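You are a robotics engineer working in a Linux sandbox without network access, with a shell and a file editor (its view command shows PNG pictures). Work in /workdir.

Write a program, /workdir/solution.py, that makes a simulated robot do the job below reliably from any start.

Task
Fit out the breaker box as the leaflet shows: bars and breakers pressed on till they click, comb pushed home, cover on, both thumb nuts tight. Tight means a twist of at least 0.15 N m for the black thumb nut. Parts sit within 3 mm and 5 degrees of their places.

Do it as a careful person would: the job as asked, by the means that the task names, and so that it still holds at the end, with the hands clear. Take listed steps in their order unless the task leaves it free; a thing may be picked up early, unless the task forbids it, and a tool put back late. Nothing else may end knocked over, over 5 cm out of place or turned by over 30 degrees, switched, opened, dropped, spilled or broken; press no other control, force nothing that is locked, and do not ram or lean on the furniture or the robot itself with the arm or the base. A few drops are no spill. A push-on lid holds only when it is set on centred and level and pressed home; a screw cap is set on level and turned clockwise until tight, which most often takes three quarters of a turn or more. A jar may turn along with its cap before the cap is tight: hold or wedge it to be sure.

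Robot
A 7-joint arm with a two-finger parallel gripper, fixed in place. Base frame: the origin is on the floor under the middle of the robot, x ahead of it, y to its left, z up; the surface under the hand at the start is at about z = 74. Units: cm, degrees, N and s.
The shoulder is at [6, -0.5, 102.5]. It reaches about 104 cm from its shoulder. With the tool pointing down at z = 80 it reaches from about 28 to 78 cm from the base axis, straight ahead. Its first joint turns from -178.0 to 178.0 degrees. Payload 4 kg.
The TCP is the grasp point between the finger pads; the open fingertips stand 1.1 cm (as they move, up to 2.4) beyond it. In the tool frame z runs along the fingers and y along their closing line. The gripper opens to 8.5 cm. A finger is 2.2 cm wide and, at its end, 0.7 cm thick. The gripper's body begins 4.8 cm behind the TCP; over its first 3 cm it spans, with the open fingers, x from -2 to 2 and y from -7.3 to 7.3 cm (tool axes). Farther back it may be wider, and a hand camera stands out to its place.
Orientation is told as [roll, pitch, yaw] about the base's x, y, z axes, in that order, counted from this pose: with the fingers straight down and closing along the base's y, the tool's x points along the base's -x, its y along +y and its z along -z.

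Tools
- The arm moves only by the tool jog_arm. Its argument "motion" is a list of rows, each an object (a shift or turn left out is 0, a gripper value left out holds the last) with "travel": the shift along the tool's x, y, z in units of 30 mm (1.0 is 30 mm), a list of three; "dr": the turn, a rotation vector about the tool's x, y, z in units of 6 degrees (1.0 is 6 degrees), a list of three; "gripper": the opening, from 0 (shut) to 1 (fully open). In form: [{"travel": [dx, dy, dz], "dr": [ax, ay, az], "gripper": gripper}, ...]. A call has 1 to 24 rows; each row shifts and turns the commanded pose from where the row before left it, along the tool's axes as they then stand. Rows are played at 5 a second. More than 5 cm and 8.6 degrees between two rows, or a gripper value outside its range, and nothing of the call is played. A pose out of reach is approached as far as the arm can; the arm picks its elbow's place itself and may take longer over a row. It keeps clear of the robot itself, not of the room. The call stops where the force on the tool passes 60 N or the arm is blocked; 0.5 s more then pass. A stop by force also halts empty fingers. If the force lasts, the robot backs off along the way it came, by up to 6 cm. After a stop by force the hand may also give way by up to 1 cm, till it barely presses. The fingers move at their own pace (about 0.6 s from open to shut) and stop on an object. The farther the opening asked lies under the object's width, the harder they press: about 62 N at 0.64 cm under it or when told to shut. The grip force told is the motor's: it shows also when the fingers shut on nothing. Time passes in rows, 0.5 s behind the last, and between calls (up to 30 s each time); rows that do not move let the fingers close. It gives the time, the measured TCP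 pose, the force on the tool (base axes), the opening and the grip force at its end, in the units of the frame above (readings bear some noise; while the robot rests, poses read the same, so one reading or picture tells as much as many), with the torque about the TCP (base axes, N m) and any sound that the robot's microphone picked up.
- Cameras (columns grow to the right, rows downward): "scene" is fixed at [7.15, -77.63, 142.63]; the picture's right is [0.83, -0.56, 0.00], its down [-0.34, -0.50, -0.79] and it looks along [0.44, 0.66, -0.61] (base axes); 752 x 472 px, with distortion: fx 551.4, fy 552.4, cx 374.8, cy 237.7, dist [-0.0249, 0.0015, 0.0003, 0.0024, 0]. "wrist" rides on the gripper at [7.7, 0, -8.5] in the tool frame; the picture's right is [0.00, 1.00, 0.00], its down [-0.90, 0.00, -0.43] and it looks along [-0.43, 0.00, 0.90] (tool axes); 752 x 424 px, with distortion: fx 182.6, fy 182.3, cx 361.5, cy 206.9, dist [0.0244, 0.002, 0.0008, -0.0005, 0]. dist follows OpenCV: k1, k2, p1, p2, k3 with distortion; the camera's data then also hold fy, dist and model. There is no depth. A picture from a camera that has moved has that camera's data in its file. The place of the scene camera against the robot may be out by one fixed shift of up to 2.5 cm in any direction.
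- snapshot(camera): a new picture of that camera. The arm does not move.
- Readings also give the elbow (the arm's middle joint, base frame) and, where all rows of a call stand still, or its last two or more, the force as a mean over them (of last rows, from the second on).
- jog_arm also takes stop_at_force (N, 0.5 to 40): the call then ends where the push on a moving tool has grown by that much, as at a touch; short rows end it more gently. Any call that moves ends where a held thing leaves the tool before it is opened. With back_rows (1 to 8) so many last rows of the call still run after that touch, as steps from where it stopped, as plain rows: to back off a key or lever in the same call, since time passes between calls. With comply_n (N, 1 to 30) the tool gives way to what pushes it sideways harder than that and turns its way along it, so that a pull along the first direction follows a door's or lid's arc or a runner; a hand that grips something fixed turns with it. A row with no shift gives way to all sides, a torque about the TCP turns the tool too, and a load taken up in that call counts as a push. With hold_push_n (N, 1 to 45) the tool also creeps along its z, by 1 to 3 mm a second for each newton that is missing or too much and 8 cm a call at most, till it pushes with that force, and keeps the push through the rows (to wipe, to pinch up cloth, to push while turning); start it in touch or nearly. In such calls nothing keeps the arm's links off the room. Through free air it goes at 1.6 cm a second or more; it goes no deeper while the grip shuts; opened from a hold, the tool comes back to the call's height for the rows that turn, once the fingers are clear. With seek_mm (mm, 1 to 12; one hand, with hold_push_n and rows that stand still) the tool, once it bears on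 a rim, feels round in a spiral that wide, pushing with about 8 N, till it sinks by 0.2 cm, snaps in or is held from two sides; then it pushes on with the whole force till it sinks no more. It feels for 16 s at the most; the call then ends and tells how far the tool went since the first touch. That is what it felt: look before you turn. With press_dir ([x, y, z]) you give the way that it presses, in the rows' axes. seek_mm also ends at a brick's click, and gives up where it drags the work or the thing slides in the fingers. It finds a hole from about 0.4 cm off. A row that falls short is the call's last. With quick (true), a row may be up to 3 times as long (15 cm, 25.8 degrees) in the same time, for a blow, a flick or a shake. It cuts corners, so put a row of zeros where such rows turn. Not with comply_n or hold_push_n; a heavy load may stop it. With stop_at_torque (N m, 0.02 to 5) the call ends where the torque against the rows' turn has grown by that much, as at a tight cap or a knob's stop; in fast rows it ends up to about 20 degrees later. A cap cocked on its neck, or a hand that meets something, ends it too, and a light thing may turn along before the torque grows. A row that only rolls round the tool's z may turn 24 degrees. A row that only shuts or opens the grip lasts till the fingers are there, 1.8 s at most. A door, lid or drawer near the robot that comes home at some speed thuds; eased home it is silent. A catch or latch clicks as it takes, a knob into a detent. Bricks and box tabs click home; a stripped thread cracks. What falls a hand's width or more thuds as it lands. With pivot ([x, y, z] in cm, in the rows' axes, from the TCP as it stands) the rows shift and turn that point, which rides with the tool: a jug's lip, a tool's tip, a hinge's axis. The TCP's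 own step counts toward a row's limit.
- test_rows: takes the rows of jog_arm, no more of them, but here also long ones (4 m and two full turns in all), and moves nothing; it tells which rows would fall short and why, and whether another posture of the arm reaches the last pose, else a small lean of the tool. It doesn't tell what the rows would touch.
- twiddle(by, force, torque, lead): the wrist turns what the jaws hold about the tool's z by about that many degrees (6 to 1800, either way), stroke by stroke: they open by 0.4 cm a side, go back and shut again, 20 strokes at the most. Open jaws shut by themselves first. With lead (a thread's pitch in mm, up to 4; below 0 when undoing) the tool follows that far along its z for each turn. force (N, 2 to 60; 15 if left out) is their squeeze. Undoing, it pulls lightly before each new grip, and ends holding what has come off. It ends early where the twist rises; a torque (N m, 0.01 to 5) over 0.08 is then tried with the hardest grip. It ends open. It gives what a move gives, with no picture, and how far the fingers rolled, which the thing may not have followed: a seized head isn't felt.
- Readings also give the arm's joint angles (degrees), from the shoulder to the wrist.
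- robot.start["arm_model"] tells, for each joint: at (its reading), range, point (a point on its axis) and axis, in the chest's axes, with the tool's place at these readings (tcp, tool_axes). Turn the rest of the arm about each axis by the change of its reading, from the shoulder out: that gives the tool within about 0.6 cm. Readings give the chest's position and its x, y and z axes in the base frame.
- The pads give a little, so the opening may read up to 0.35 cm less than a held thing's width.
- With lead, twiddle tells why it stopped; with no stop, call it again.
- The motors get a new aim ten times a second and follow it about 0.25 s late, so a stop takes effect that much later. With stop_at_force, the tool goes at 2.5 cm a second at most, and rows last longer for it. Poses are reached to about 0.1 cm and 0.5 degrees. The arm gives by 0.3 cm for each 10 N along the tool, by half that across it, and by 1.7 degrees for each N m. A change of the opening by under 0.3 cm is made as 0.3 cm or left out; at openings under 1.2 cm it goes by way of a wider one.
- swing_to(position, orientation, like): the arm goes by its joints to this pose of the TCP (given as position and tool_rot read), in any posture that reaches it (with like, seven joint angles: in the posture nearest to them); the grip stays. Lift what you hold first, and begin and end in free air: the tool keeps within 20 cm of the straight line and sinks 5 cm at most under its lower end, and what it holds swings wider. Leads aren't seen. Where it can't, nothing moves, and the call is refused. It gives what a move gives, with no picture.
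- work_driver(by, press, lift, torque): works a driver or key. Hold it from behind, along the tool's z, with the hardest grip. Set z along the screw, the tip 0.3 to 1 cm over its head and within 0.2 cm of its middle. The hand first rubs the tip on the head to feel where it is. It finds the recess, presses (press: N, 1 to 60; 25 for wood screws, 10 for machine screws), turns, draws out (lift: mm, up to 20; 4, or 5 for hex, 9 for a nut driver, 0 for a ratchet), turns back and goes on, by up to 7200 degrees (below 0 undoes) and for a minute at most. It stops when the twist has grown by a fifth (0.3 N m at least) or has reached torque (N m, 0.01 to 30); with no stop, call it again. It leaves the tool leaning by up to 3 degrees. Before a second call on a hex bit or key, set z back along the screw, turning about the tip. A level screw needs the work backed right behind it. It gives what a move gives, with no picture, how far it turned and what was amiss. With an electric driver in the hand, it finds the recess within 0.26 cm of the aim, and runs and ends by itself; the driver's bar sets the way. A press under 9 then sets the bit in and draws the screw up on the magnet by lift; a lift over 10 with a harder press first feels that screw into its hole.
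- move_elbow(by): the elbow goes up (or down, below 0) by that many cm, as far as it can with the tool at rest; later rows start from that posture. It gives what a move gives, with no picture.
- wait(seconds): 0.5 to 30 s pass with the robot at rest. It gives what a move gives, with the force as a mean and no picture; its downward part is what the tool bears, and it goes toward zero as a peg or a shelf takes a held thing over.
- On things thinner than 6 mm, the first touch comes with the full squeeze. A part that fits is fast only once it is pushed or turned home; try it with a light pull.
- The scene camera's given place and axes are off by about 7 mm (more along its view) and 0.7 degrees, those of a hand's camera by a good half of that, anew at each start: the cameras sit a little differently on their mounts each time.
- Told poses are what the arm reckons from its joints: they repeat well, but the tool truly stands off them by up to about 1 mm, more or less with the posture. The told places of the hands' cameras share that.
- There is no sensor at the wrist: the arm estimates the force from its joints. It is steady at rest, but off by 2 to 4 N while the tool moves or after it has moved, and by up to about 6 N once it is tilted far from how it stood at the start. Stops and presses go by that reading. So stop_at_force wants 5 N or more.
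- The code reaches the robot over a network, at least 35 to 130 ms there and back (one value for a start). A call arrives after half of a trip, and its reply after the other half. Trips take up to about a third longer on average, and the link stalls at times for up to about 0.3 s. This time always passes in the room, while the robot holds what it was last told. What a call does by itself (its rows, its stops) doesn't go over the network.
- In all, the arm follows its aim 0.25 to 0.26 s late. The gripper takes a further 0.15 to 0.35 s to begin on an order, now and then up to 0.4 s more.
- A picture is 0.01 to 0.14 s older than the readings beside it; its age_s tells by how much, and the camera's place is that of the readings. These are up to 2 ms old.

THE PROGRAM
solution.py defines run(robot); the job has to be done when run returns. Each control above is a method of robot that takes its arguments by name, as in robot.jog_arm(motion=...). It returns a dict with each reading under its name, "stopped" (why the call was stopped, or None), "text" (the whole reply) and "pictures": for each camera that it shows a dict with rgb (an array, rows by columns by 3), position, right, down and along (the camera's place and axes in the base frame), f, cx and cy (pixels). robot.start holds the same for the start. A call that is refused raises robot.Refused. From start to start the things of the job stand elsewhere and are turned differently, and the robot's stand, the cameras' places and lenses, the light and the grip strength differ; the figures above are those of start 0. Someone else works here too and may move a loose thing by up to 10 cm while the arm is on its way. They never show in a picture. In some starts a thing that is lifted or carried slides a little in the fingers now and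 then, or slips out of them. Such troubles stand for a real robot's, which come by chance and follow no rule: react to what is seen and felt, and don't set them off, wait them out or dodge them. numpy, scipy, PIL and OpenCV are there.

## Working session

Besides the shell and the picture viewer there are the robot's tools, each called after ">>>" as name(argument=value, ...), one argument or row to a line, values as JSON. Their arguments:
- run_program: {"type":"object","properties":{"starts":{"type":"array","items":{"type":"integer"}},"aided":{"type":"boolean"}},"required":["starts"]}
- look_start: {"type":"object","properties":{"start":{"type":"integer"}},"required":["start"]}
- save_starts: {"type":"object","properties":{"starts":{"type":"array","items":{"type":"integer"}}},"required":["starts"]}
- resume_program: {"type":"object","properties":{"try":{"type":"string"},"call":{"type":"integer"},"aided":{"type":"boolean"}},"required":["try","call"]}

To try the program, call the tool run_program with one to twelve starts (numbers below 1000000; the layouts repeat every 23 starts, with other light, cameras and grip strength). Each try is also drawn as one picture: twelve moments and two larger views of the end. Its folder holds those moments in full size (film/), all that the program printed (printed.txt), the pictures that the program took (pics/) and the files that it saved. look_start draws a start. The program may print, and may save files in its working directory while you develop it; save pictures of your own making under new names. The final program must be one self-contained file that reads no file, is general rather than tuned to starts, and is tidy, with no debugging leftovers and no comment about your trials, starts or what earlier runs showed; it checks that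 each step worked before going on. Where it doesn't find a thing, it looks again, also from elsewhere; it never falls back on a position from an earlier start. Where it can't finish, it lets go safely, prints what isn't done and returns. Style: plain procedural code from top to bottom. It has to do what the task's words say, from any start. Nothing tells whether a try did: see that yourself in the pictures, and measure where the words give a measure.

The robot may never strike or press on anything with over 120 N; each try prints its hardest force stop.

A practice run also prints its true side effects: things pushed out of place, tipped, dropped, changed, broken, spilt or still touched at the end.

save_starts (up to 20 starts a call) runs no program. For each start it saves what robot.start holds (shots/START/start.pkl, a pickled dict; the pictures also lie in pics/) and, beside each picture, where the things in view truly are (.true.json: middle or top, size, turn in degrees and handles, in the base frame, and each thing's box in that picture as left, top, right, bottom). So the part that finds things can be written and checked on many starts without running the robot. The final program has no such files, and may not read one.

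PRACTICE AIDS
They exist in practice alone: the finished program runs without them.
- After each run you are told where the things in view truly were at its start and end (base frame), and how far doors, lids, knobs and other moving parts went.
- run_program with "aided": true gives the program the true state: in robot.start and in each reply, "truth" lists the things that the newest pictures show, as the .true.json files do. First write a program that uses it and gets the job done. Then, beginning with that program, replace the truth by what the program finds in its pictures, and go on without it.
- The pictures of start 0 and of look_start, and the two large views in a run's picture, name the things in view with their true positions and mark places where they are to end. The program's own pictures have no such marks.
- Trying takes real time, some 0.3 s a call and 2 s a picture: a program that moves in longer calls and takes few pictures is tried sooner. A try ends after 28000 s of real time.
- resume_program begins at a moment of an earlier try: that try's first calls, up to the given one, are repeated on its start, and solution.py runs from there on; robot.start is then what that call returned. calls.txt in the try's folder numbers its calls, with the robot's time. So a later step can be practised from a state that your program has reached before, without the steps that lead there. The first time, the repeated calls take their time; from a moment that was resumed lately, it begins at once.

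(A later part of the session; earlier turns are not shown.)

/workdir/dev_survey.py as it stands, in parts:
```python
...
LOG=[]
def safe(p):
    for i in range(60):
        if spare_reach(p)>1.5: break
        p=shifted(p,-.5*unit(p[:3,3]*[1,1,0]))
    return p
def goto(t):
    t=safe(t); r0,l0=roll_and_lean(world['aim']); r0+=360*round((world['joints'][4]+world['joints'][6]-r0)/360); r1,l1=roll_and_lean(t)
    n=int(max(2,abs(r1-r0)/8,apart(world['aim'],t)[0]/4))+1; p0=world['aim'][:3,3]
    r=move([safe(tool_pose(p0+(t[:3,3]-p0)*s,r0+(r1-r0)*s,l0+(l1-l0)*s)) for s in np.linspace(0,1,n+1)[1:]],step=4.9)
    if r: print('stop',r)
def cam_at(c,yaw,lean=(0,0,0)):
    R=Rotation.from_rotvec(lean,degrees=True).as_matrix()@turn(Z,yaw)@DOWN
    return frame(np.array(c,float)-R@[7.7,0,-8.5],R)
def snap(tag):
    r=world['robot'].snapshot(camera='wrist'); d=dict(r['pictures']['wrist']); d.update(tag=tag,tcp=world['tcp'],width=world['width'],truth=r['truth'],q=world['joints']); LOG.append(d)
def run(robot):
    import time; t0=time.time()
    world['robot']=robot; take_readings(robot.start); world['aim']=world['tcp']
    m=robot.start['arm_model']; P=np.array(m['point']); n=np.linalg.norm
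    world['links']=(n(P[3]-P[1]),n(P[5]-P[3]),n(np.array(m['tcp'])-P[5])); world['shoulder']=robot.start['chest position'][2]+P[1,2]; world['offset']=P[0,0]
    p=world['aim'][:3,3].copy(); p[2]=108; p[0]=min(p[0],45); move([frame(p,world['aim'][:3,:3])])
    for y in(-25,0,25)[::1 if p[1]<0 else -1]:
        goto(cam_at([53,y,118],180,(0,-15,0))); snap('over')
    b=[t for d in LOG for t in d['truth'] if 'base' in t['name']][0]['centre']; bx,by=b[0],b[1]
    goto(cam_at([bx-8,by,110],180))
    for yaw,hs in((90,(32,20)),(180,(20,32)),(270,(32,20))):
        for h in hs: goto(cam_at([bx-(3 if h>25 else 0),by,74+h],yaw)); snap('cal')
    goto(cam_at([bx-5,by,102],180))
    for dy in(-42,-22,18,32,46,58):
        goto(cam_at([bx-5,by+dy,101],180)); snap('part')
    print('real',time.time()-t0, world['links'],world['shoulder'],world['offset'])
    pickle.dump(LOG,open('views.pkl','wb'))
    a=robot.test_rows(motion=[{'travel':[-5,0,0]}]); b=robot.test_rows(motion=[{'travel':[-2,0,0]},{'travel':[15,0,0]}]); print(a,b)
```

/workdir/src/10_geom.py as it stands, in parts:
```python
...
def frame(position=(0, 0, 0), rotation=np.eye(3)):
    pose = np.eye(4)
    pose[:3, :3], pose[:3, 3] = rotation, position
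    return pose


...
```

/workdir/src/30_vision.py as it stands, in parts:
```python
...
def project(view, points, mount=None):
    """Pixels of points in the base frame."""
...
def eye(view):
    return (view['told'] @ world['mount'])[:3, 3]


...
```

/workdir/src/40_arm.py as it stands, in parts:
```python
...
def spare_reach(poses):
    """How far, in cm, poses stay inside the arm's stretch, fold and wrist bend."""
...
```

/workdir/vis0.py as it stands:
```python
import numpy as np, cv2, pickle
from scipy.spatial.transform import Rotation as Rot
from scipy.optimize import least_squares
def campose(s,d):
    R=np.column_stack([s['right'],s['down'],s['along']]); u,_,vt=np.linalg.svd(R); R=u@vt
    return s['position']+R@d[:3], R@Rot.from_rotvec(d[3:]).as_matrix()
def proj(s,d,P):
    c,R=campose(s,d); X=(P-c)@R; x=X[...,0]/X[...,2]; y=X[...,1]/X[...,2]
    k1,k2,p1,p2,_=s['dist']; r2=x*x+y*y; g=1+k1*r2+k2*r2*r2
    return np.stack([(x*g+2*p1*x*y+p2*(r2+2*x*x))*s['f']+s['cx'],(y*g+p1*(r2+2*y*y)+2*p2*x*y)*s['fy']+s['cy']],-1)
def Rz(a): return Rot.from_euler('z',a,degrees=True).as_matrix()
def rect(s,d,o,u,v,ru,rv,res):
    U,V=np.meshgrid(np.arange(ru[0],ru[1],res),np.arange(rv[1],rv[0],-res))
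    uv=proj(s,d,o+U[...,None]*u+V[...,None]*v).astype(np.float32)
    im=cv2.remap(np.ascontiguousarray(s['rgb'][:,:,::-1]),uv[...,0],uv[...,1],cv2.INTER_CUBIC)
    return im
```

View /workdir/start0/pics/000_scene.png

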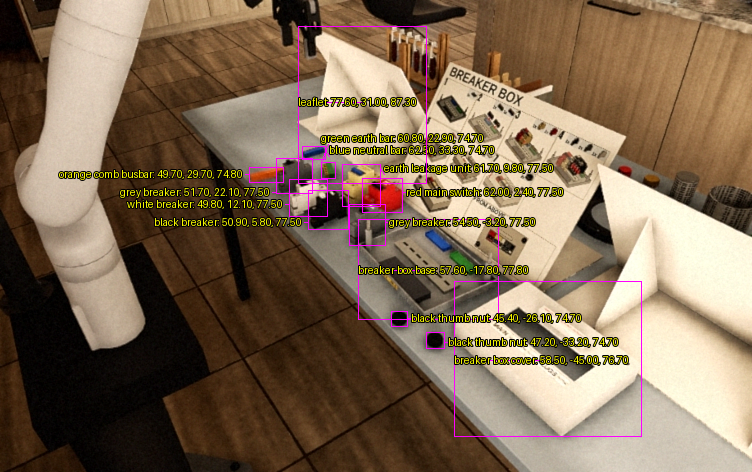

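View /workdir/start0/pics/000_wrist.png

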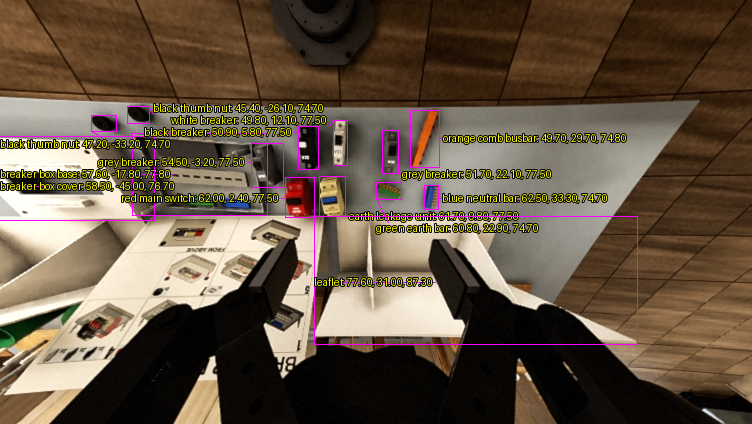

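```bash
cd /workdir; python - <<'E'
s=open('dev_survey.py').read()
i=s.index("    for y in(-25,0,25)")
s=s[:i]+'''    for y in(-30,0,30)[::1 if p[1]<0 else -1]:
        goto(cam_at([59,y,118],180,(0,-8,0))); snap('over')
    b=[t for d in LOG for t in d['truth'] if 'base' in t['name']][0]['centre']; bx,by=b[0],b[1]
    L=[t['centre'] for d in LOG for t in d['truth'] if 'leaflet' in t['name']]
    xf=min(l[0] for l in L)-9.65 if L else bx+9
    goto(cam_at([xf-18,by,110],180))
    for yaw,hs in((90,(31,20)),(270,(20,31))):
        for h in hs:
            goto(cam_at([min(bx,xf-13),by+(5 if yaw==90 else -5),74+h],yaw)); snap('cal')
        goto(cam_at([xf-16,by,74+h],180))
    for y in(-45,-28,-11,6,21,36,51):
        goto(cam_at([xf-15,y,101],180,(0,-10,0))); snap('part')
    print('real',round(time.time()-t0),round(t0)%10000,round(time.process_time()),robot.wait(seconds=.5)['time_s'])
    pickle.dump(LOG,open('views.pkl','wb'))
'''
s=s.replace("spare_reach(p)>1.5","spare_reach(p)>3")
open('dev_survey.py','w').write(s)
E
cat src/10_geom.py src/20_models.py src/40_arm.py dev_survey.py > solution.py; ls runs/008_start0 runs/015_start0; python - <<'E'
import pickle
L=pickle.load(open('/workdir/runs/020_start0/views.pkl','rb'))
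print([ (k,type(v).__name__) for k,v in L[0].items()]); print(L[1]['truth'][:3]); print([t for t in L[1]['truth'] if 'leaf' in t['name']])
E
```

```text
runs/008_start0:
calls.txt
film
film.png
pics
printed.txt
shots.pkl
solution.py

runs/015_start0:
calls.txt
film
film.png
pics
printed.txt
shots.pkl
solution.py
[('position', 'ndarray'), ('right', 'ndarray'), ('down', 'ndarray'), ('along', 'ndarray'), ('f', 'float'), ('cx', 'float'), ('cy', 'float'), ('fy', 'float'), ('dist', 'ndarray'), ('model', 'str'), ('age_s', 'float'), ('rgb', 'ndarray'), ('tag', 'str'), ('tcp', 'ndarray'), ('width', 'float'), ('truth', 'list'), ('q', 'ndarray')]
[{'name': 'breaker box base', 'centre': [57.6, -17.8, 77.8], 'size': [22.0, 16.0, 7.6], 'yaw': -94.0, 'tilt': 0, 'foot_top_z': [74.0, 81.5]}, {'name': 'orange comb busbar', 'centre': [49.7, 29.7, 74.8], 'size': [11.0, 2.1, 1.6], 'yaw': -12.0, 'tilt': 0, 'foot_top_z': [74.0, 75.6]}, {'name': 'breaker box cover', 'centre': [58.5, -45.0, 76.7], 'size': [22.0, 16.0, 5.5], 'yaw': -90.0, 'tilt': 0, 'foot_top_z': [74.0, 79.5]}]
[{'name': 'leaflet', 'centre': [77.4, -14.0, 87.3], 'size': [42.0, 19.3, 26.5], 'yaw': -90.0, 'tilt': 0, 'foot_top_z': [74.0, 100.5]}]
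```

>>> run_program(
  starts=[24,25,26,27,28,29,30,34,37,40,43,44],
  aided=true,
)

```text
start 24: the program ran to its end; ended at 48 s after 33 calls; force stops 0; side effects: none; picture: runs/021_start24/film.png
truly, at the start (base frame, cm): breaker box base middle [68.5, -9.0, 77.8], turned -90.0 degrees; orange comb busbar middle [75.0, 29.0, 74.8], turned -93.0 degrees; breaker box cover middle [65.2, -45.8, 76.7], turned 100.0 degrees; red main switch middle [71.9, 8.6, 77.5], turned -94.0 degrees; earth leakage unit middle [73.5, 15.0, 77.5], turned -90.0 degrees; white breaker middle [60.7, 17.4, 77.5], turned -93.0 degrees; grey breaker middle [60.2, 7.7, 77.5], turned -80.0 degrees; grey breaker middle [63.0, 23.8, 77.5], turned -118.0 degrees; black breaker middle [62.2, 12.7, 77.5], turned -89.0 degrees; blue neutral bar middle [56.3, -1.4, 74.7], turned 68.0 degrees; green earth bar middle [68.6, 36.5, 74.7], turned -147.0 degrees; black thumb nut middle [56.0, -11.3, 74.7], turned 175.0 degrees; black thumb nut middle [67.5, -24.9, 74.7], turned 18.0 degrees
truly, at the end (base frame, cm): breaker box base middle [68.5, -9.0, 77.8], turned -90.0 degrees; orange comb busbar middle [75.0, 29.0, 74.8], turned -93.0 degrees; breaker box cover middle [65.2, -45.8, 76.7], turned 100.0 degrees; red main switch middle [71.9, 8.6, 77.5], turned -94.0 degrees; earth leakage unit middle [73.5, 15.0, 77.5], turned -90.0 degrees; white breaker middle [60.7, 17.4, 77.5], turned -93.0 degrees; grey breaker middle [60.2, 7.7, 77.5], turned -80.0 degrees; grey breaker middle [63.0, 23.8, 77.5], turned -118.0 degrees; black breaker middle [62.2, 12.7, 77.5], turned -89.0 degrees; blue neutral bar middle [56.3, -1.4, 74.7], turned 68.0 degrees;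 green earth bar middle [68.6, 36.5, 74.7], turned -147.0 degrees; black thumb nut middle [56.0, -11.3, 74.7], turned 175.0 degrees; black thumb nut middle [67.5, -24.9, 74.7], turned 18.0 degrees; leaflet middle [87.6, 36.0, 87.3], turned 90.0 degrees
real 144 1157 1 47.9

start 25: the program ran to its end; ended at 48 s after 34 calls; force stops 0; side effects: none; picture: runs/021_start25/film.png
truly, at the start (base frame, cm): breaker box base middle [53.5, 1.0, 77.8], turned -90.0 degrees; orange comb busbar middle [58.2, 36.5, 74.8], turned -86.0 degrees; breaker box cover middle [51.4, -38.7, 76.7], turned -86.0 degrees; red main switch middle [57.1, 17.2, 77.5], turned -88.0 degrees; earth leakage unit middle [57.1, 24.6, 77.5], turned -85.0 degrees; white breaker middle [44.8, 29.5, 77.5], turned -91.0 degrees; grey breaker middle [45.9, 16.9, 77.5], turned -93.0 degrees; grey breaker middle [47.1, 34.3, 77.5], turned -72.0 degrees; black breaker middle [45.7, 22.7, 77.5], turned -89.0 degrees; blue neutral bar middle [46.0, 44.1, 74.7], turned -108.0 degrees; green earth bar middle [54.8, 48.7, 74.7], turned 16.0 degrees; black thumb nut middle [44.3, -16.4, 74.7], turned 40.0 degrees; black thumb nut middle [39.0, -0.1, 74.7], turned 177.0 degrees
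truly, at the end (base frame, cm): breaker box base middle [53.5, 1.0, 77.8], turned -90.0 degrees; orange comb busbar middle [58.2, 36.5, 74.8], turned -86.0 degrees; breaker box cover middle [51.4, -38.7, 76.7], turned -86.0 degrees; red main switch middle [57.1, 17.2, 77.5], turned -88.0 degrees; earth leakage unit middle [57.1, 24.6, 77.5], turned -85.0 degrees; white breaker middle [44.8, 29.5, 77.5], turned -91.0 degrees; grey breaker middle [45.9, 16.9, 77.5], turned -93.0 degrees; grey breaker middle [47.1, 34.3, 77.5], turned -72.0 degrees; black breaker middle [45.7, 22.7, 77.5], turned -89.0 degrees; blue neutral bar middle [46.0, 44.1, 74.7], turned -108.0 degrees; green earth bar middle [54.8, 48.7, 74.7], turned 16.0 degrees; black thumb nut middle [44.3, -16.4, 74.7], turned 40.0 degrees; black thumb nut middle [39.0, -0.1, 74.7], turned 177.0 degrees; leaflet middle [72.6, 46.0, 87.3], turned 90.0 degrees
real 147 1158 1 48.2

start 26: the program ran to its end; ended at 46 s after 34 calls; force stops 0; side effects: none; picture: runs/021_start26/film.png
truly, at the start (base frame, cm): breaker box base middle [62.6, -10.0, 77.8], turned -91.0 degrees; orange comb busbar middle [67.4, 39.4, 74.8], turned -106.0 degrees; breaker box cover middle [62.1, -42.1, 76.7], turned -92.0 degrees; red main switch middle [67.5, 9.4, 77.5], turned -76.0 degrees; earth leakage unit middle [67.7, 22.9, 75.8], turned -117.0 degrees; white breaker middle [55.8, 19.9, 77.5], turned -90.0 degrees; grey breaker middle [56.9, 6.2, 77.5], turned -77.0 degrees; grey breaker middle [54.1, 27.7, 77.5], turned -88.0 degrees; black breaker middle [55.5, 11.9, 77.5], turned -100.0 degrees; blue neutral bar middle [60.1, 35.3, 74.7], turned 81.0 degrees; green earth bar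 middle [57.2, 43.9, 74.7], turned 98.0 degrees; black thumb nut middle [50.6, -5.3, 74.7], turned 37.0 degrees; black thumb nut middle [67.9, -27.8, 74.7], turned -87.0 degrees
truly, at the end (base frame, cm): breaker box base middle [62.6, -10.0, 77.8], turned -91.0 degrees; orange comb busbar middle [67.4, 39.4, 74.8], turned -106.0 degrees; breaker box cover middle [62.1, -42.1, 76.7], turned -92.0 degrees; red main switch middle [67.5, 9.4, 77.5], turned -76.0 degrees; earth leakage unit middle [67.7, 22.9, 75.8], turned -117.0 degrees; white breaker middle [55.8, 19.9, 77.5], turned -90.0 degrees; grey breaker middle [56.9, 6.2, 77.5], turned -77.0 degrees; grey breaker middle [54.1, 27.7, 77.5], turned -88.0 degrees; black breaker middle [55.5, 11.9, 77.5], turned -100.0 degrees; blue neutral bar middle [60.1, 35.3, 74.7], turned 81.0 degrees; green earth bar middle [57.2, 43.9, 74.7], turned 98.0 degrees; black thumb nut middle [50.6, -5.3, 74.7], turned 37.0 degrees; black thumb nut middle [67.9, -27.8, 74.7], turned -87.0 degrees; leaflet middle [82.6, 36.0, 87.3], turned 90.0 degrees
real 155 1098 1 46.0

start 27: the program ran to its end; ended at 49 s after 34 calls; force stops 0; side effects: none; picture: runs/021_start27/film.png
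truly, at the start (base frame, cm): breaker box base middle [67.2, -8.4, 77.8], turned -89.0 degrees; orange comb busbar middle [72.1, 30.3, 74.8], turned 90.0 degrees; breaker box cover middle [65.8, -45.7, 76.7], turned 81.0 degrees; red main switch middle [72.1, 8.7, 77.5], turned -98.0 degrees; earth leakage unit middle [72.3, 14.7, 77.5], turned -86.0 degrees; white breaker middle [59.6, 18.2, 77.5], turned -78.0 degrees; grey breaker middle [60.2, 7.1, 77.5], turned -84.0 degrees; grey breaker middle [60.6, 23.8, 77.5], turned -83.0 degrees; black breaker middle [61.6, 11.8, 77.5], turned -95.0 degrees; blue neutral bar middle [58.0, 37.5, 74.7], turned -161.0 degrees; green earth bar middle [63.8, 34.3, 75.1], turned -100.0 degrees; black thumb nut middle [64.2, -28.5, 74.7], turned -118.0 degrees; black thumb nut middle [69.7, -27.0, 74.7], turned -118.0 degrees
truly, at the end (base frame, cm): breaker box base middle [67.2, -8.4, 77.8], turned -89.0 degrees; orange comb busbar middle [72.1, 30.3, 74.8], turned 90.0 degrees; breaker box cover middle [65.8, -45.7, 76.7], turned 81.0 degrees; red main switch middle [72.1, 8.7, 77.5], turned -98.0 degrees; earth leakage unit middle [72.3, 14.7, 77.5], turned -86.0 degrees; white breaker middle [59.6, 18.2, 77.5], turned -78.0 degrees; grey breaker middle [60.2, 7.1, 77.5], turned -84.0 degrees; grey breaker middle [60.6, 23.8, 77.5], turned -83.0 degrees; black breaker middle [61.6, 11.8, 77.5], turned -95.0 degrees; blue neutral bar middle [58.0, 37.5, 74.7], turned -161.0 degrees; green earth bar middle [63.8, 34.3, 75.1], turned -100.0 degrees; black thumb nut middle [64.2, -28.5, 74.7], turned -118.0 degrees; black thumb nut middle [69.7, -27.0, 74.7], turned -118.0 degrees; leaflet middle [87.6, 36.0, 87.3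], turned 90.0 degrees
real 173 1056 1 48.9

start 28: the program ran to its end; ended at 48 s after 34 calls; force stops 0; side effects: none; picture: runs/021_start28/film.png
truly, at the start (base frame, cm): breaker box base middle [63.5, 6.0, 77.8], turned -90.0 degrees; orange comb busbar middle [67.4, 50.5, 74.8], turned -93.0 degrees; breaker box cover middle [59.4, -19.4, 76.7], turned -90.0 degrees; red main switch middle [65.0, 24.0, 75.8], turned 165.0 degrees; earth leakage unit middle [67.1, 32.4, 75.8], turned 60.0 degrees; white breaker middle [56.7, 33.7, 77.5], turned -73.0 degrees; grey breaker middle [56.7, 20.6, 77.5], turned -102.0 degrees; grey breaker middle [64.6, 40.6, 77.5], turned -67.0 degrees; black breaker middle [56.8, 26.3, 77.5], turned -83.0 degrees; blue neutral bar middle [55.2, 41.8, 74.7], turned 60.0 degrees; green earth bar middle [59.5, 52.6, 74.7], turned -60.0 degrees; black thumb nut middle [52.1, 4.7, 74.7], turned 166.0 degrees; black thumb nut middle [51.8, 14.1, 74.7], turned 3.0 degrees
truly, at the end (base frame, cm): breaker box base middle [63.5, 6.0, 77.8], turned -90.0 degrees; orange comb busbar middle [67.4, 50.5, 74.8], turned -93.0 degrees; breaker box cover middle [59.4, -19.4, 76.7], turned -90.0 degrees; red main switch middle [65.0, 24.0, 75.8], turned 165.0 degrees; earth leakage unit middle [67.1, 32.4, 75.8], turned 60.0 degrees; white breaker middle [56.7, 33.7, 77.5], turned -73.0 degrees; grey breaker middle [56.7, 20.6, 77.5], turned -102.0 degrees; grey breaker middle [64.6, 40.6, 77.5], turned -67.0 degrees; black breaker middle [56.8, 26.3, 77.5], turned -83.0 degrees; blue neutral bar middle [55.2, 41.8, 74.7], turned 60.0 degrees; green earth bar middle [59.5, 52.6, 74.7], turned -60.0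 degrees; black thumb nut middle [52.1, 4.7, 74.7], turned 166.0 degrees; black thumb nut middle [51.8, 14.1, 74.7], turned 3.0 degrees; leaflet middle [82.6, 51.0, 87.3], turned 90.0 degrees
real 150 1140 1 48.4

start 29: the program ran to its end; ended at 44 s after 33 calls; force stops 0; side effects: none; picture: runs/021_start29/film.png
truly, at the start (base frame, cm): breaker box base middle [56.8, 0.0, 77.8], turned -87.0 degrees; orange comb busbar middle [62.7, 33.4, 74.8], turned -85.0 degrees; breaker box cover middle [58.5, -30.0, 76.7], turned -90.0 degrees; red main switch middle [62.9, 17.9, 77.5], turned -100.0 degrees; earth leakage unit middle [62.5, 23.9, 77.5], turned -89.0 degrees; white breaker middle [49.2, 29.7, 77.5], turned -87.0 degrees; grey breaker middle [51.1, 18.4, 77.5], turned -80.0 degrees; grey breaker middle [53.6, 36.3, 77.5], turned -102.0 degrees; black breaker middle [52.0, 22.5, 77.5], turned -90.0 degrees; blue neutral bar middle [45.9, 24.4, 74.7], turned -91.0 degrees; green earth bar middle [49.5, 43.2, 74.7], turned 30.0 degrees; black thumb nut middle [44.9, -7.2, 74.7], turned -18.0 degrees; black thumb nut middle [47.0, -20.7, 74.7], turned 28.0 degrees
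truly, at the end (base frame, cm): breaker box base middle [56.8, 0.0, 77.8], turned -87.0 degrees; orange comb busbar middle [62.7, 33.4, 74.8], turned -85.0 degrees; breaker box cover middle [58.5, -30.0, 76.7], turned -90.0 degrees; red main switch middle [62.9, 17.9, 77.5], turned -100.0 degrees; earth leakage unit middle [62.5, 23.9, 77.5], turned -89.0 degrees; white breaker middle [49.2, 29.7, 77.5], turned -87.0 degrees; grey breaker middle [51.1, 18.4, 77.5], turned -80.0 degrees; grey breaker middle [53.6, 36.3, 77.5], turned -102.0 degrees; black breaker middle [52.0, 22.5, 77.5], turned -90.0 degrees; blue neutral bar middle [45.9, 24.4, 74.7], turned -91.0 degrees; green earth bar middle [49.5, 43.2, 74.7], turned 30.0 degrees; black thumb nut middle [44.9, -7.2, 74.7], turned -18.0 degrees; black thumb nut middle [47.0, -20.7, 74.7], turned 28.0 degrees; leaflet middle [77.6, 46.0, 87.3], turned 90.0 degrees
real 155 1055 1 44.5

start 30: the program ran to its end; ended at 47 s after 33 calls; force stops 0; side effects: none; picture: runs/021_start30/film.png
truly, at the start (base frame, cm): breaker box base middle [60.5, 0.9, 77.8], turned 81.0 degrees; orange comb busbar middle [67.7, 34.4, 74.8], turned -97.0 degrees; breaker box cover middle [63.5, -30.0, 76.7], turned -90.0 degrees; red main switch middle [68.4, 18.1, 77.5], turned -87.0 degrees; earth leakage unit middle [68.5, 25.0, 77.5], turned -90.0 degrees; white breaker middle [55.0, 28.3, 77.5], turned -83.0 degrees; grey breaker middle [57.1, 18.1, 77.5], turned -75.0 degrees; grey breaker middle [59.3, 33.9, 77.5], turned -71.0 degrees; black breaker middle [55.8, 23.7, 77.5], turned -81.0 degrees; blue neutral bar middle [62.0, 50.6, 74.7], turned 114.0 degrees; green earth bar middle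 [61.0, 41.3, 74.7], turned 167.0 degrees; black thumb nut middle [51.2, -14.8, 74.7], turned -114.0 degrees; black thumb nut middle [68.2, -15.6, 74.7], turned -85.0 degrees; leaflet middle [82.4, 1.0, 87.3], turned -90.0 degrees
truly, at the end (base frame, cm): breaker box base middle [60.5, 0.9, 77.8], turned 81.0 degrees; orange comb busbar middle [67.7, 34.4, 74.8], turned -97.0 degrees; breaker box cover middle [63.5, -30.0, 76.7], turned -90.0 degrees; red main switch middle [68.4, 18.1, 77.5], turned -87.0 degrees; earth leakage unit middle [68.5, 25.0, 77.5], turned -90.0 degrees; white breaker middle [55.0, 28.3, 77.5], turned -83.0 degrees; grey breaker middle [57.1, 18.1, 77.5], turned -75.0 degrees; grey breaker middle [59.3, 33.9, 77.5], turned -71.0 degrees; black breaker middle [55.8, 23.7, 77.5], turned -81.0 degrees; blue neutral bar middle [62.0, 50.6, 74.7], turned 114.0 degrees; green earth bar middle [61.0, 41.3, 74.7], turned 167.0 degrees; black thumb nut middle [51.2, -14.8, 74.7], turned -114.0 degrees; leaflet middle [82.6, 46.0, 87.3], turned 90.0 degrees
real 154 1103 1 47.0

start 34: the program ran to its end; ended at 45 s after 34 calls; force stops 0; side effects: none; picture: runs/021_start34/film.png
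truly, at the start (base frame, cm): breaker box base middle [68.3, 0.4, 77.8], turned -90.0 degrees; orange comb busbar middle [71.1, 40.5, 74.8], turned 96.0 degrees; breaker box cover middle [68.5, -30.0, 76.7], turned -90.0 degrees; red main switch middle [72.5, 17.1, 75.8], turned -130.0 degrees; earth leakage unit middle [71.6, 28.1, 75.8], turned 134.0 degrees; white breaker middle [61.8, 27.3, 77.5], turned -80.0 degrees; grey breaker middle [61.8, 17.4, 77.5], turned -99.0 degrees; grey breaker middle [59.9, 34.9, 77.5], turned -100.0 degrees; black breaker middle [62.0, 22.5, 77.5], turned -90.0 degrees; blue neutral bar middle [58.6, 47.8, 74.7], turned 113.0 degrees; green earth bar middle [65.4, 44.3, 75.1], turned -83.0 degrees; black thumb nut middle [57.4, -24.2, 74.7], turned -2.0 degrees; black thumb nut middle [55.7, -4.2, 74.7], turned -167.0 degrees; leaflet middle [88.7, 2.2, 87.3], turned -90.0 degrees
truly, at the end (base frame, cm): breaker box base middle [68.3, 0.4, 77.8], turned -90.0 degrees; orange comb busbar middle [71.1, 40.5, 74.8], turned 96.0 degrees; breaker box cover middle [68.5, -30.0, 76.7], turned -90.0 degrees; red main switch middle [72.5, 17.1, 75.8], turned -130.0 degrees; earth leakage unit middle [71.6, 28.1, 75.8], turned 134.0 degrees; white breaker middle [61.8, 27.3, 77.5], turned -80.0 degrees; grey breaker middle [61.8, 17.4, 77.5], turned -99.0 degrees; grey breaker middle [59.9, 34.9, 77.5], turned -100.0 degrees; black breaker middle [62.0, 22.5, 77.5], turned -90.0 degrees; blue neutral bar middle [58.6, 47.8, 74.7], turned 113.0 degrees; green earth bar middle [65.4, 44.3, 75.1], turned -83.0 degrees; black thumb nut middle [57.4, -24.2, 74.7], turned -2.0 degrees; black thumb nut middle [55.7, -4.2, 74.7], turned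 -167.0 degrees; leaflet middle [87.6, 46.0, 87.3], turned 90.0 degrees
real 160 1049 1 45.3

start 37: the program ran to its end; ended at 43 s after 33 calls; force stops 0; side effects: none; picture: runs/021_start37/film.png
truly, at the start (base frame, cm): breaker box base middle [68.5, -4.0, 77.8], turned -90.0 degrees; orange comb busbar middle [72.2, 30.1, 74.8], turned 84.0 degrees; breaker box cover middle [68.5, -35.0, 76.7], turned -90.0 degrees; red main switch middle [72.0, 15.1, 77.5], turned -97.0 degrees; earth leakage unit middle [68.6, 45.8, 75.8], turned 179.0 degrees; white breaker middle [64.0, 23.8, 77.5], turned -78.0 degrees; grey breaker middle [62.2, 13.5, 77.5], turned -94.0 degrees; grey breaker middle [62.0, 28.5, 77.5], turned -90.0 degrees; black breaker middle [61.0, 18.0, 77.5], turned -88.0 degrees; blue neutral bar middle [56.6, 5.0, 74.7], turned 37.0 degrees; green earth bar middle [65.7, 34.6, 74.7], turned -52.0 degrees; black thumb nut middle [56.8, -31.5, 74.7], turned -109.0 degrees; black thumb nut middle [56.3, -16.1, 74.7], turned -35.0 degrees
truly, at the end (base frame, cm): breaker box base middle [68.5, -4.0, 77.8], turned -90.0 degrees; orange comb busbar middle [72.2, 30.1, 74.8], turned 84.0 degrees; breaker box cover middle [68.5, -35.0, 76.7], turned -90.0 degrees; red main switch middle [72.0, 15.1, 77.5], turned -97.0 degrees; earth leakage unit middle [68.6, 45.8, 75.8], turned 179.0 degrees; white breaker middle [64.0, 23.8, 77.5], turned -78.0 degrees; grey breaker middle [62.2, 13.5, 77.5], turned -94.0 degrees; grey breaker middle [62.0, 28.5, 77.5], turned -90.0 degrees; black breaker middle [61.0, 18.0, 77.5], turned -88.0 degrees; blue neutral bar middle [56.6, 5.0, 74.7], turned 37.0 degrees; green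 earth bar middle [65.7, 34.6, 74.7], turned -52.0 degrees; black thumb nut middle [56.3, -16.1, 74.7], turned -35.0 degrees; leaflet middle [87.6, 41.0, 87.3], turned 90.0 degrees
real 146 1104 1 43.0

start 40: the program ran to its end; ended at 46 s after 34 calls; force stops 0; side effects: none; picture: runs/021_start40/film.png
truly, at the start (base frame, cm): breaker box base middle [58.2, -5.6, 77.8], turned -90.0 degrees; orange comb busbar middle [62.6, 35.8, 74.8], turned -105.0 degrees; breaker box cover middle [58.5, -35.0, 76.7], turned -90.0 degrees; red main switch middle [53.2, 45.6, 75.8], turned 84.0 degrees; earth leakage unit middle [60.9, 17.2, 75.8], turned 140.0 degrees; white breaker middle [51.8, 22.1, 77.5], turned -77.0 degrees; grey breaker middle [51.0, 12.0, 77.5], turned -73.0 degrees; grey breaker middle [53.6, 29.5, 77.5], turned -103.0 degrees; black breaker middle [50.5, 16.8, 77.5], turned -84.0 degrees; blue neutral bar middle [47.1, 35.9, 74.7], turned -100.0 degrees; green earth bar middle [52.7, 36.1, 75.1], turned -117.0 degrees; black thumb nut middle [46.7, -26.6, 74.7], turned -25.0 degrees; black thumb nut middle [47.3, -13.5, 74.7], turned 180.0 degrees; leaflet middle [77.4, -4.0, 87.3], turned -90.0 degrees
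truly, at the end (base frame, cm): breaker box base middle [58.2, -5.6, 77.8], turned -90.0 degrees; orange comb busbar middle [62.6, 35.8, 74.8], turned -105.0 degrees; breaker box cover middle [58.5, -35.0, 76.7], turned -90.0 degrees; red main switch middle [53.2, 45.6, 75.8], turned 84.0 degrees; earth leakage unit middle [60.9, 17.2, 75.8], turned 140.0 degrees; white breaker middle [51.8, 22.1, 77.5], turned -77.0 degrees; grey breaker middle [51.0, 12.0, 77.5], turned -73.0 degrees; grey breaker middle [53.6, 29.5, 77.5], turned -103.0 degrees; black breaker middle [50.5, 16.8, 77.5], turned -84.0 degrees; blue neutral bar middle [47.1, 35.9, 74.7], turned -100.0 degrees; green earth bar middle [52.7, 36.1, 75.1], turned -117.0 degrees; black thumb nut middle [46.7, -26.6, 74.7], turned -25.0 degrees; black thumb nut middle [47.3, -13.5, 74.7], turned 180.0 degrees; leaflet middle [77.6, 41.0, 87.3], turned 90.0 degrees
real 160 1054 1 46.2

start 43: the program ran to its end; ended at 44 s after 33 calls; force stops 0; side effects: none; picture: runs/021_start43/film.png
truly, at the start (base frame, cm): breaker box base middle [73.5, -14.0, 77.8], turned -90.0 degrees; orange comb busbar middle [65.5, 25.0, 74.8], turned 7.0 degrees; breaker box cover middle [70.8, -47.4, 76.7], turned 95.0 degrees; red main switch middle [77.0, 2.4, 77.5], turned -93.0 degrees; earth leakage unit middle [77.0, 11.2, 77.5], turned -116.0 degrees; white breaker middle [66.0, 12.9, 77.5], turned -101.0 degrees; grey breaker middle [66.8, 2.0, 77.5], turned -95.0 degrees; grey breaker middle [64.9, 18.1, 77.5], turned -75.0 degrees; black breaker middle [65.1, 6.2, 77.5], turned -95.0 degrees; blue neutral bar middle [66.6, 32.7, 74.7], turned 100.0 degrees; green earth bar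 middle [74.2, 21.7, 74.7], turned 95.0 degrees; black thumb nut middle [69.6, -29.6, 74.7], turned 101.0 degrees; black thumb nut middle [62.1, -27.9, 74.7], turned 97.0 degrees
truly, at the end (base frame, cm): breaker box base middle [73.5, -14.0, 77.8], turned -90.0 degrees; orange comb busbar middle [65.5, 25.0, 74.8], turned 7.0 degrees; breaker box cover middle [70.8, -47.4, 76.7], turned 95.0 degrees; red main switch middle [77.0, 2.4, 77.5], turned -93.0 degrees; earth leakage unit middle [77.0, 11.2, 77.5], turned -116.0 degrees; white breaker middle [66.0, 12.9, 77.5], turned -101.0 degrees; grey breaker middle [66.8, 2.0, 77.5], turned -95.0 degrees; grey breaker middle [64.9, 18.1, 77.5], turned -75.0 degrees; black breaker middle [65.1, 6.2, 77.5], turned -95.0 degrees; blue neutral bar middle [66.6, 32.7, 74.7], turned 100.0 degrees; green earth bar middle [74.2, 21.7, 74.7], turned 95.0 degrees; black thumb nut middle [69.6, -29.6, 74.7], turned 101.0 degrees; black thumb nut middle [62.1, -27.9, 74.7], turned 97.0 degrees; leaflet middle [92.6, 31.0, 87.3], turned 90.0 degrees
real 137 1153 1 44.0

start 44: the program ran to its end; ended at 43 s after 33 calls; force stops 0; side effects: none; picture: runs/021_start44/film.png
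truly, at the start (base frame, cm): breaker box base middle [68.5, 6.0, 77.8], turned -90.0 degrees; orange comb busbar middle [73.5, 43.9, 74.8], turned -89.0 degrees; breaker box cover middle [65.9, -25.8, 76.7], turned -91.0 degrees; red main switch middle [71.9, 24.3, 77.5], turned -87.0 degrees; earth leakage unit middle [71.9, 29.8, 77.5], turned -93.0 degrees; white breaker middle [61.9, 33.1, 77.5], turned -81.0 degrees; grey breaker middle [60.9, 22.8, 77.5], turned -85.0 degrees; grey breaker middle [64.8, 40.4, 77.5], turned -69.0 degrees; black breaker middle [61.5, 27.7, 77.5], turned -98.0 degrees; blue neutral bar middle [57.0, 49.0, 74.7], turned -108.0 degrees; green earth bar middle [73.1, 55.8, 74.7], turned 1.0 degrees; black thumb nut middle [57.0, -11.1, 74.7], turned 159.0 degrees; black thumb nut middle [56.5, 9.5, 74.7], turned -142.0 degrees
truly, at the end (base frame, cm): breaker box base middle [68.5, 6.0, 77.8], turned -90.0 degrees; orange comb busbar middle [73.5, 43.9, 74.8], turned -89.0 degrees; breaker box cover middle [65.9, -25.8, 76.7], turned -91.0 degrees; red main switch middle [71.9, 24.3, 77.5], turned -87.0 degrees; earth leakage unit middle [71.9, 29.8, 77.5], turned -93.0 degrees; white breaker middle [61.9, 33.1, 77.5], turned -81.0 degrees; grey breaker middle [60.9, 22.8, 77.5], turned -85.0 degrees; grey breaker middle [64.8, 40.4, 77.5], turned -69.0 degrees; black breaker middle [61.5, 27.7, 77.5], turned -98.0 degrees; blue neutral bar middle [57.0, 49.0, 74.7], turned -108.0 degrees; green earth bar middle [73.1, 55.8, 74.7], turned 1.0 degrees; black thumb nut middle [57.0, -11.1, 74.7], turned 159.0 degrees; black thumb nut middle [56.5, 9.5, 74.7], turned -142.0 degrees; leaflet middle [87.4, 6.0, 87.3], turned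 -90.0 degrees; leaflet middle [87.6, 51.0, 87.3], turned 90.0 degrees
stop out of reach, approached as far as the arm can
stop out of reach, approached as far as the arm can
stop out of reach, approached as far as the arm can
real 149 1095 1 43.3
```

```bash
cd /workdir; ls -l --time-style=full-iso runs/021_start*/views.pkl | awk '{print $7,$9}'; ls -l --time-style=full-iso runs/021_start24/pics | head -8; cat runs/021_start44/calls.txt | cut -c1-170 | tail -16; cat c0.py; cat runs/008_start0/solution.py | tail -48
```

```text
12:35:03.639468583 runs/021_start24/views.pkl
12:35:07.347468719 runs/021_start25/views.pkl
12:34:16.323466854 runs/021_start26/views.pkl
12:33:51.767465956 runs/021_start27/views.pkl
12:34:52.119468162 runs/021_start28/views.pkl
12:33:33.095465274 runs/021_start29/views.pkl
12:34:19.107466956 runs/021_start30/views.pkl
12:33:32.503465252 runs/021_start34/views.pkl
12:34:13.035466734 runs/021_start37/views.pkl
12:33:36.487465398 runs/021_start40/views.pkl
12:34:52.631468181 runs/021_start43/views.pkl
12:34:06.671466501 runs/021_start44/views.pkl
total 6640
-rw-r--r-- 1 agent agent    274 1970-01-01 00:00:00.000000000 +0000 000_scene.json
-rw-r--r-- 1 agent agent 543326 1970-01-01 00:00:00.000000000 +0000 000_scene.png
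-rw-r--r-- 1 agent agent    270 1970-01-01 00:00:00.000000000 +0000 000_wrist.json
-rw-r--r-- 1 agent agent 428127 1970-01-01 00:00:00.000000000 +0000 000_wrist.png
-rw-r--r-- 1 agent agent    274 1970-01-01 00:00:00.000000000 +0000 004_wrist.json
-rw-r--r-- 1 agent agent 420652 1970-01-01 00:00:00.000000000 +0000 004_wrist.png
-rw-r--r-- 1 agent agent    272 1970-01-01 00:00:00.000000000 +0000 006_wrist.json
18 28.4 s jog_arm
19 32.3 s jog_arm
20 32.4 s snapshot
21 34.7 s jog_arm
22 34.7 s snapshot
23 36.3 s jog_arm
24 36.3 s snapshot
25 37.9 s jog_arm
26 37.9 s snapshot
27 39.4 s jog_arm
28 39.5 s snapshot
29 41.4 s jog_arm
30 41.4 s snapshot
31 42.2 s jog_arm
32 42.2 s snapshot
33 43.3 s wait
from vis0 import *
S=pickle.load(open('runs/005_start0/shots.pkl','rb'))
d=np.array([-.0156,.0899,.1558,-.0066,-.0048,.005])
Z=np.array([0,0,1.])
def g(i,o,u,v,ru,rv,res=.02):
    im=rect(S[i],d,np.array(o),u,v,ru,rv,res)
    im=cv2.LUT(im,(255*(np.arange(256)/255)**0.6).astype(np.uint8)); ov=im.copy()
    for a in range(int(np.ceil(ru[0])),int(ru[1])+1):
        x=int(round((a-ru[0])/res)); cv2.line(ov,(x,0),(x,9999),(255,255,0),1); cv2.putText(im,str(a),(x+2,12),0,.4,(255,0,255),1)
    for a in range(int(np.ceil(rv[0])),int(rv[1])+1):
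        y=int(round((rv[1]-a)/res)); cv2.line(ov,(0,y),(9999,y),(255,255,0),1); cv2.putText(im,str(a),(2,y-2),0,.4,(255,0,255),1)
    return cv2.addWeighted(im,.7,ov,.3,0)
def grid(ims,cols):
    h=max(i.shape[0] for i in ims);w=max(i.shape[1] for i in ims)
    ims=[np.pad(i,((0,h-i.shape[0]+4),(0,w-i.shape[1]+4),(0,0))) for i in ims]
    while len(ims)%cols: ims.append(ims[0]*0)
    cv2.imwrite('v/a.png',np.vstack([np.hstack(ims[i:i+cols]) for i in range(0,len(ims),cols)]))
if __name__=='__main__':
    ims=[]
    R=Rz(-84);o=np.array([54.5,-3.2,74]); ims.append(g(20,o+.88*R[:,0],R[:,1],Z,(-5,5),(-.5,8)))
    ims.append(g(20,o+[0,0,6.2],R[:,1],-R[:,0],(-5,5),(-4,4)))
    ims.append(g(28,o-4*R[:,1],R[:,0],Z,(-5,5),(-.5,8)))
    R=Rz(-92);o=np.array([51.7,22.1,74]); ims.append(g(18,o-.88*R[:,0],R[:,1],Z,(-5,5),(-.5,8)))
    R=Rz(-82);o=np.array([61.7,9.8,74]); ims.append(g(19,o-1.78*R[:,0],R[:,1],Z,(-5,5),(-.5,8)))
    ims.append(g(10,o+[0,0,6.2],R[:,1],-R[:,0],(-5,5),(-4,4)))
    grid(ims,3)
    pickle.dump(S.shots,open('shots.pkl','wb'))
    return d
def truth(name,r=None):
    return [t for t in (r or S.robot.start)['truth'] if name in t['name']]
def Rz(a): return Rot.from_euler('z',a,degrees=True).as_matrix()
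def tip(w): return 1.1+np.sqrt(5.75**2-(3.7-(8.54-w)/2)**2)-4.4
def txt():
    print('   ',' | '.join(l for l in S.r['text'].split('\n') if l.split(':')[0] not in('chest position','chest axes','elbow','joint angles',"joints allow a turn about the tool's z of",'truth'))[:700])
def tr(names):
    r=S.robot.snapshot(camera='scene')
    print('  truth',[(t['name'],t['centre'],t['yaw'],t['tilt']) for t in r['truth'] if any(n in t['name'] for n in names)])
def exact(p,R,n=2):
    go(p,R)
    for i in range(n):
        q,Q=pose(); e=np.array(p)-q; a=np.degrees(Rot.from_matrix(R@Q.T).as_rotvec()); print('  err',e.round(2),a.round(2))
        go(p,R)
    q,Q=pose(); e=np.array(p)-q; a=np.degrees(Rot.from_matrix(R@Q.T).as_rotvec()); print('  err',e.round(2),a.round(2))
def brief(tag=''):
    r=S.r; extra={k:v for k,v in r.items() if k not in('stopped','text','time_s','position','tool_rot','force','ft_torque','grip_width','grip_force','joint angles','elbow',"joints allow a turn about the tool's z of",'chest position','chest axes','truth','pictures','mean force')}
    print(tag,r['position'],r['tool_rot'],'F',r['force'],'T',r['ft_torque'],'w',r['grip_width'],r['grip_force'],r['stopped'] or '',extra or '')
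def fine(p,R,gain=.7,n=4,say=False):
    go(p,R)
    for i in range(n):
        q,Q=pose(); e=np.array(p)-q; a=np.degrees(Rot.from_matrix(Q.T@R).as_rotvec())
        if say: print('   e',e.round(2),a.round(2))
        if np.linalg.norm(e)<.03 and np.linalg.norm(a)<.2: break
        S.r=S.robot.jog_arm(motion=[{'travel':(Q.T@e*gain/3).tolist(),'dr':(a*gain/6).tolist()}])
def find(name,near):
    r=S.robot.snapshot(camera='wrist'); c=[t for t in r['truth'] if name in t['name']]
    t=min(c,key=lambda t:np.hypot(t['centre'][0]-near[0],t['centre'][1]-near[1])); print('  see',name,t['centre'],t['yaw'],t['tilt'])
    return np.array([t['centre'][0]-.1,t['centre'][1]+.0,74]),t['yaw']
def run(robot):
    init(robot)
    B=np.array([57.59,-17.77,74]);RB=Rz(-93.9)
    go([55,-15,98]); go([50,28,96],rpy(0,0,180-12.3),grip=3/8.5)
    o,yaw=find('comb',(50,30)); R=rpy(0,0,180-12.3)
    p=np.array([49.57,29.315,74+.85+tip(1.2)])
    fine(p+[0,0,4],R,n=0); snap(tag='pre'); fine(p,R,n=0); grip(0); go(p+[0,0,12]); snap(tag='held')
    R=rpy(0,0,180-93.9); g=np.array([0,0,.85+tip(1.2)])
    p=B+RB@(g+[1.8,-5.8,2.2]); go(p+[0,0,12],R); go(p+[0,0,.5],R); snap(tag='above'); go(p+[0,0,-.2],R,stop_at_force=6); brief('down'); 
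    grip(1.8); brief('open'); go(p+[0,0,6],R); snap(tag='set'); tr(['comb','base'])
    R=rpy(0,0,180-93.9+90)
    p=B+RB@np.array([1.8,-8.2,2.5+tip(4)]); go(p+[0,0,7],R,grip=4/8.5); go(p,R); snap(tag='push')
    for i in range(16):
        q,Q=pose(); S.r=robot.jog_arm(motion=[{'travel':(Q.T@RB[:,1]*(.7 if i<2 else .2)/3).tolist()},{},{}]); brief(str((RB.T@(pose()[0]-B)).round(2)))
        if np.linalg.norm(S.r['force'])>46 or 'heard' in S.r: break
    tr(['comb','base'])
    go(p,R); go(p+[0,0,9],R); snap(tag='after'); tr(['comb','base','breaker'])
```

```bash
cd /workdir; cat > sv.py <<'E'
import pickle,sys,cv2,numpy as np
def grid(ims,cols,out='v/a.png'):
    h=max(i.shape[0] for i in ims);w=max(i.shape[1] for i in ims)
    ims=[np.pad(i,((0,h-i.shape[0]+3),(0,w-i.shape[1]+3),(0,0))) for i in ims]
    while len(ims)%cols: ims.append(ims[0]*0)
    cv2.imwrite(out,np.vstack([np.hstack(ims[i:i+cols]) for i in range(0,len(ims),cols)]))
if __name__=='__main__':
    L=pickle.load(open(f'runs/{sys.argv[1]}/views.pkl','rb'))
    grid([np.ascontiguousarray(d['rgb'][:280,110:640,::-1]) for d in L],3)
E
python sv.py 021_start28
```

```text
(no output)
```

View /workdir/v/a.png

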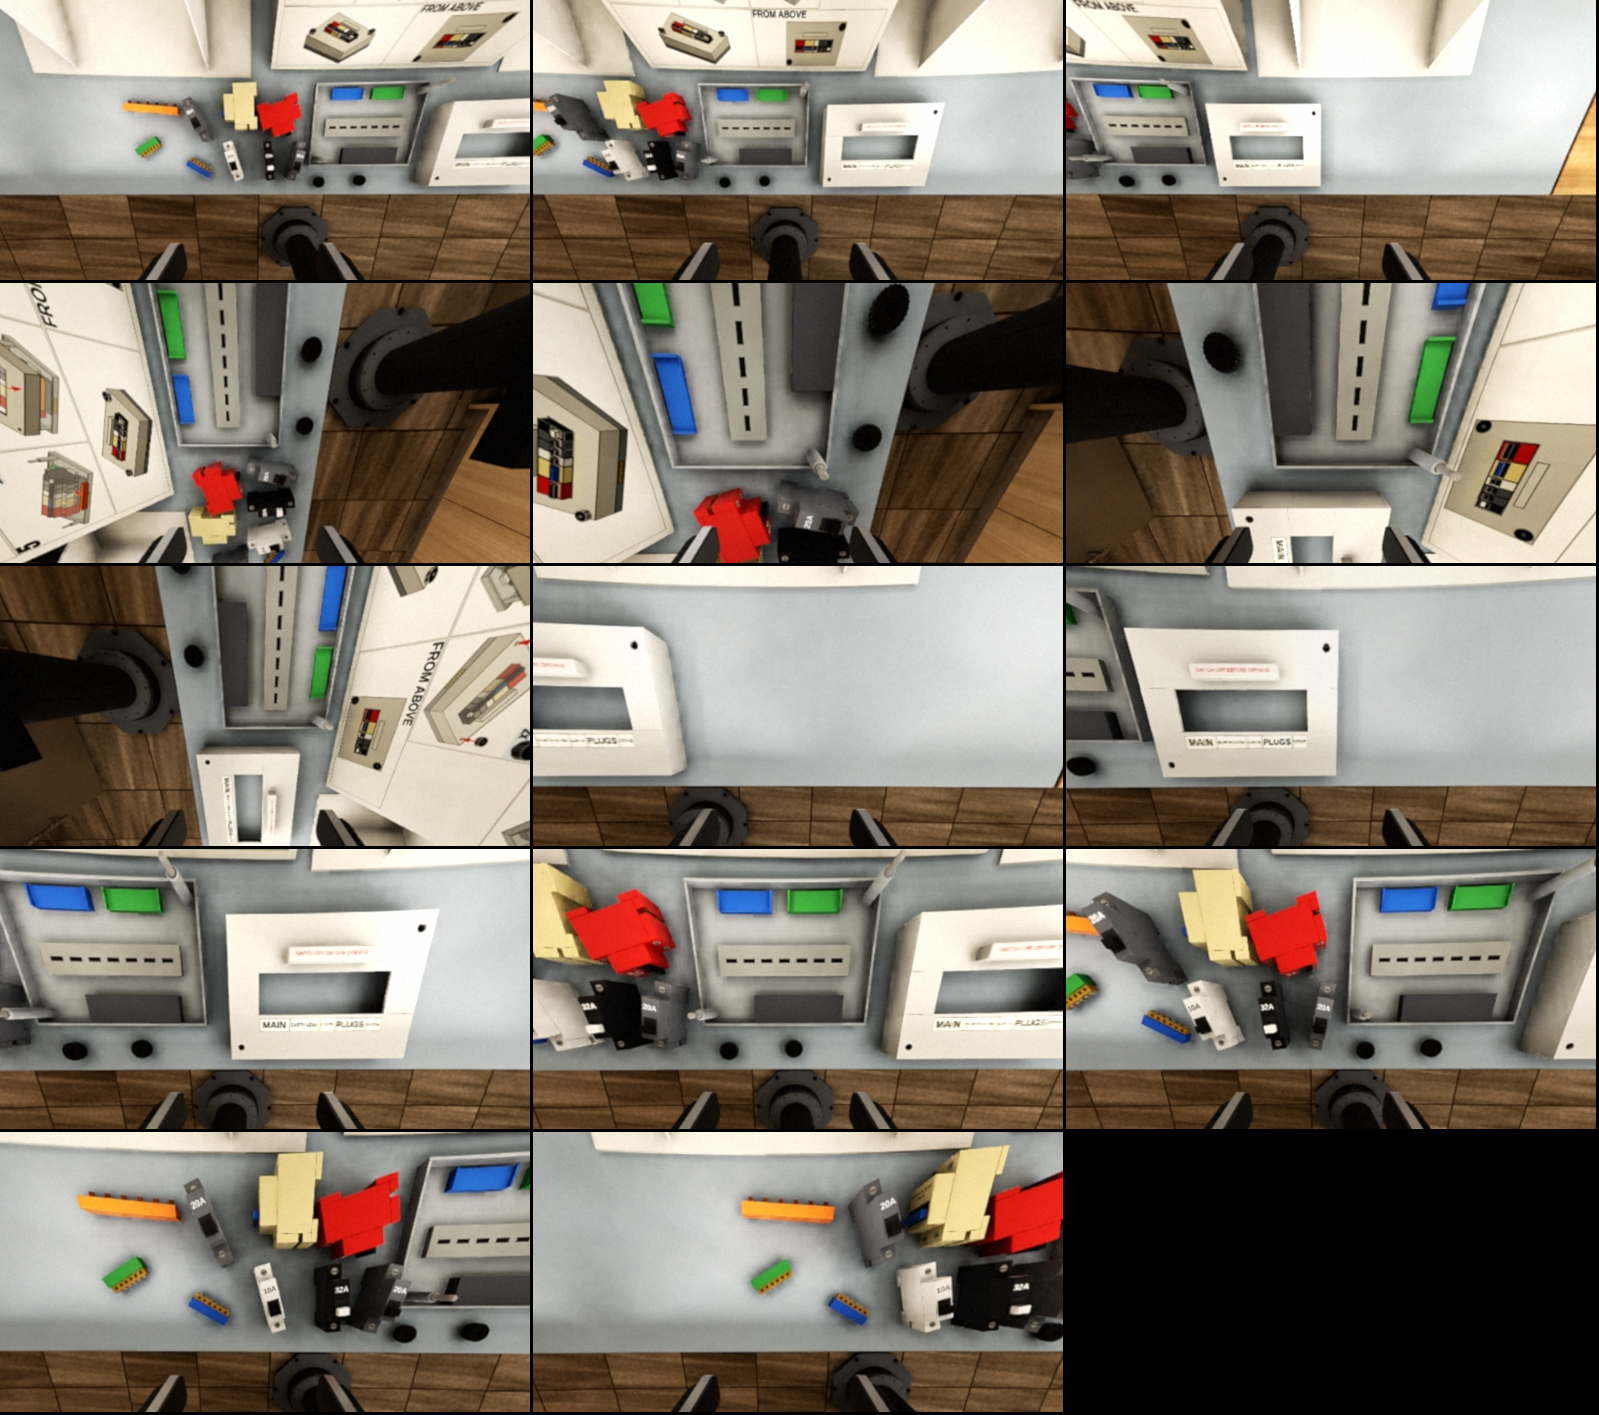

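```bash
cd /workdir; cat > t.py <<'E'
import pickle,cv2,numpy as np
from sv import grid
exec(open('src/10_geom.py').read()); world={'mount':np.eye(4)}
exec(open('src/30_vision.py').read())
def mk(s):
    R=np.column_stack([s['right'],s['down'],s['along']]); u,_,vt=np.linalg.svd(R)
    return dict(told=frame(s['position'],u@vt),lens=(s['f'],s['fy'],s['cx'],s['cy'],*s['dist'][:4]))
ims=[]
def draw(s,c,box,k):
    v=mk(s); im=cv2.resize(np.ascontiguousarray(s['rgb'][box[1]:box[3],box[0]:box[2],::-1]),None,fx=k,fy=k,interpolation=cv2.INTER_CUBIC)
    xf=c[0]-9.65
    def line(a,b,col):
        p=(project(v,np.linspace(a,b,30))-box[:2]+.5)*k
        for q in p: cv2.circle(im,tuple(q.astype(int)),1,col,-1)
    for y in(-21,21): line([xf,c[1]+y,100.5],[xf+19.3,c[1]+y,74],(255,0,255))
    line([xf,c[1]-21,100.5],[xf,c[1]+21,100.5],(255,0,255)); line([xf,c[1]-21,74],[xf,c[1]+21,74],(255,0,255))
    for y in(-10.5,10.5): line([xf,c[1]+y,74],[xf+19.3*.35,c[1]+y,74+26.5*.65],(255,0,0))
    ims.append(im)
d=pickle.load(open('shots/0/start.pkl','rb'))['pictures']
draw(d['wrist'],(77.6,31),(280,170,660,380),2); draw(d['scene'],(77.6,-59),(520,140,752,440),1.6)
d=pickle.load(open('shots/22/start.pkl','rb'))['pictures']; draw(d['wrist'],(77.6,36),(200,150,580,380),2)
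d=pickle.load(open('shots/2/start.pkl','rb'))['pictures']; draw(d['wrist'],(72.6,-44),(100,120,480,380),2)
grid(ims,2)
E
python t.py
```

```text
(no output)
```

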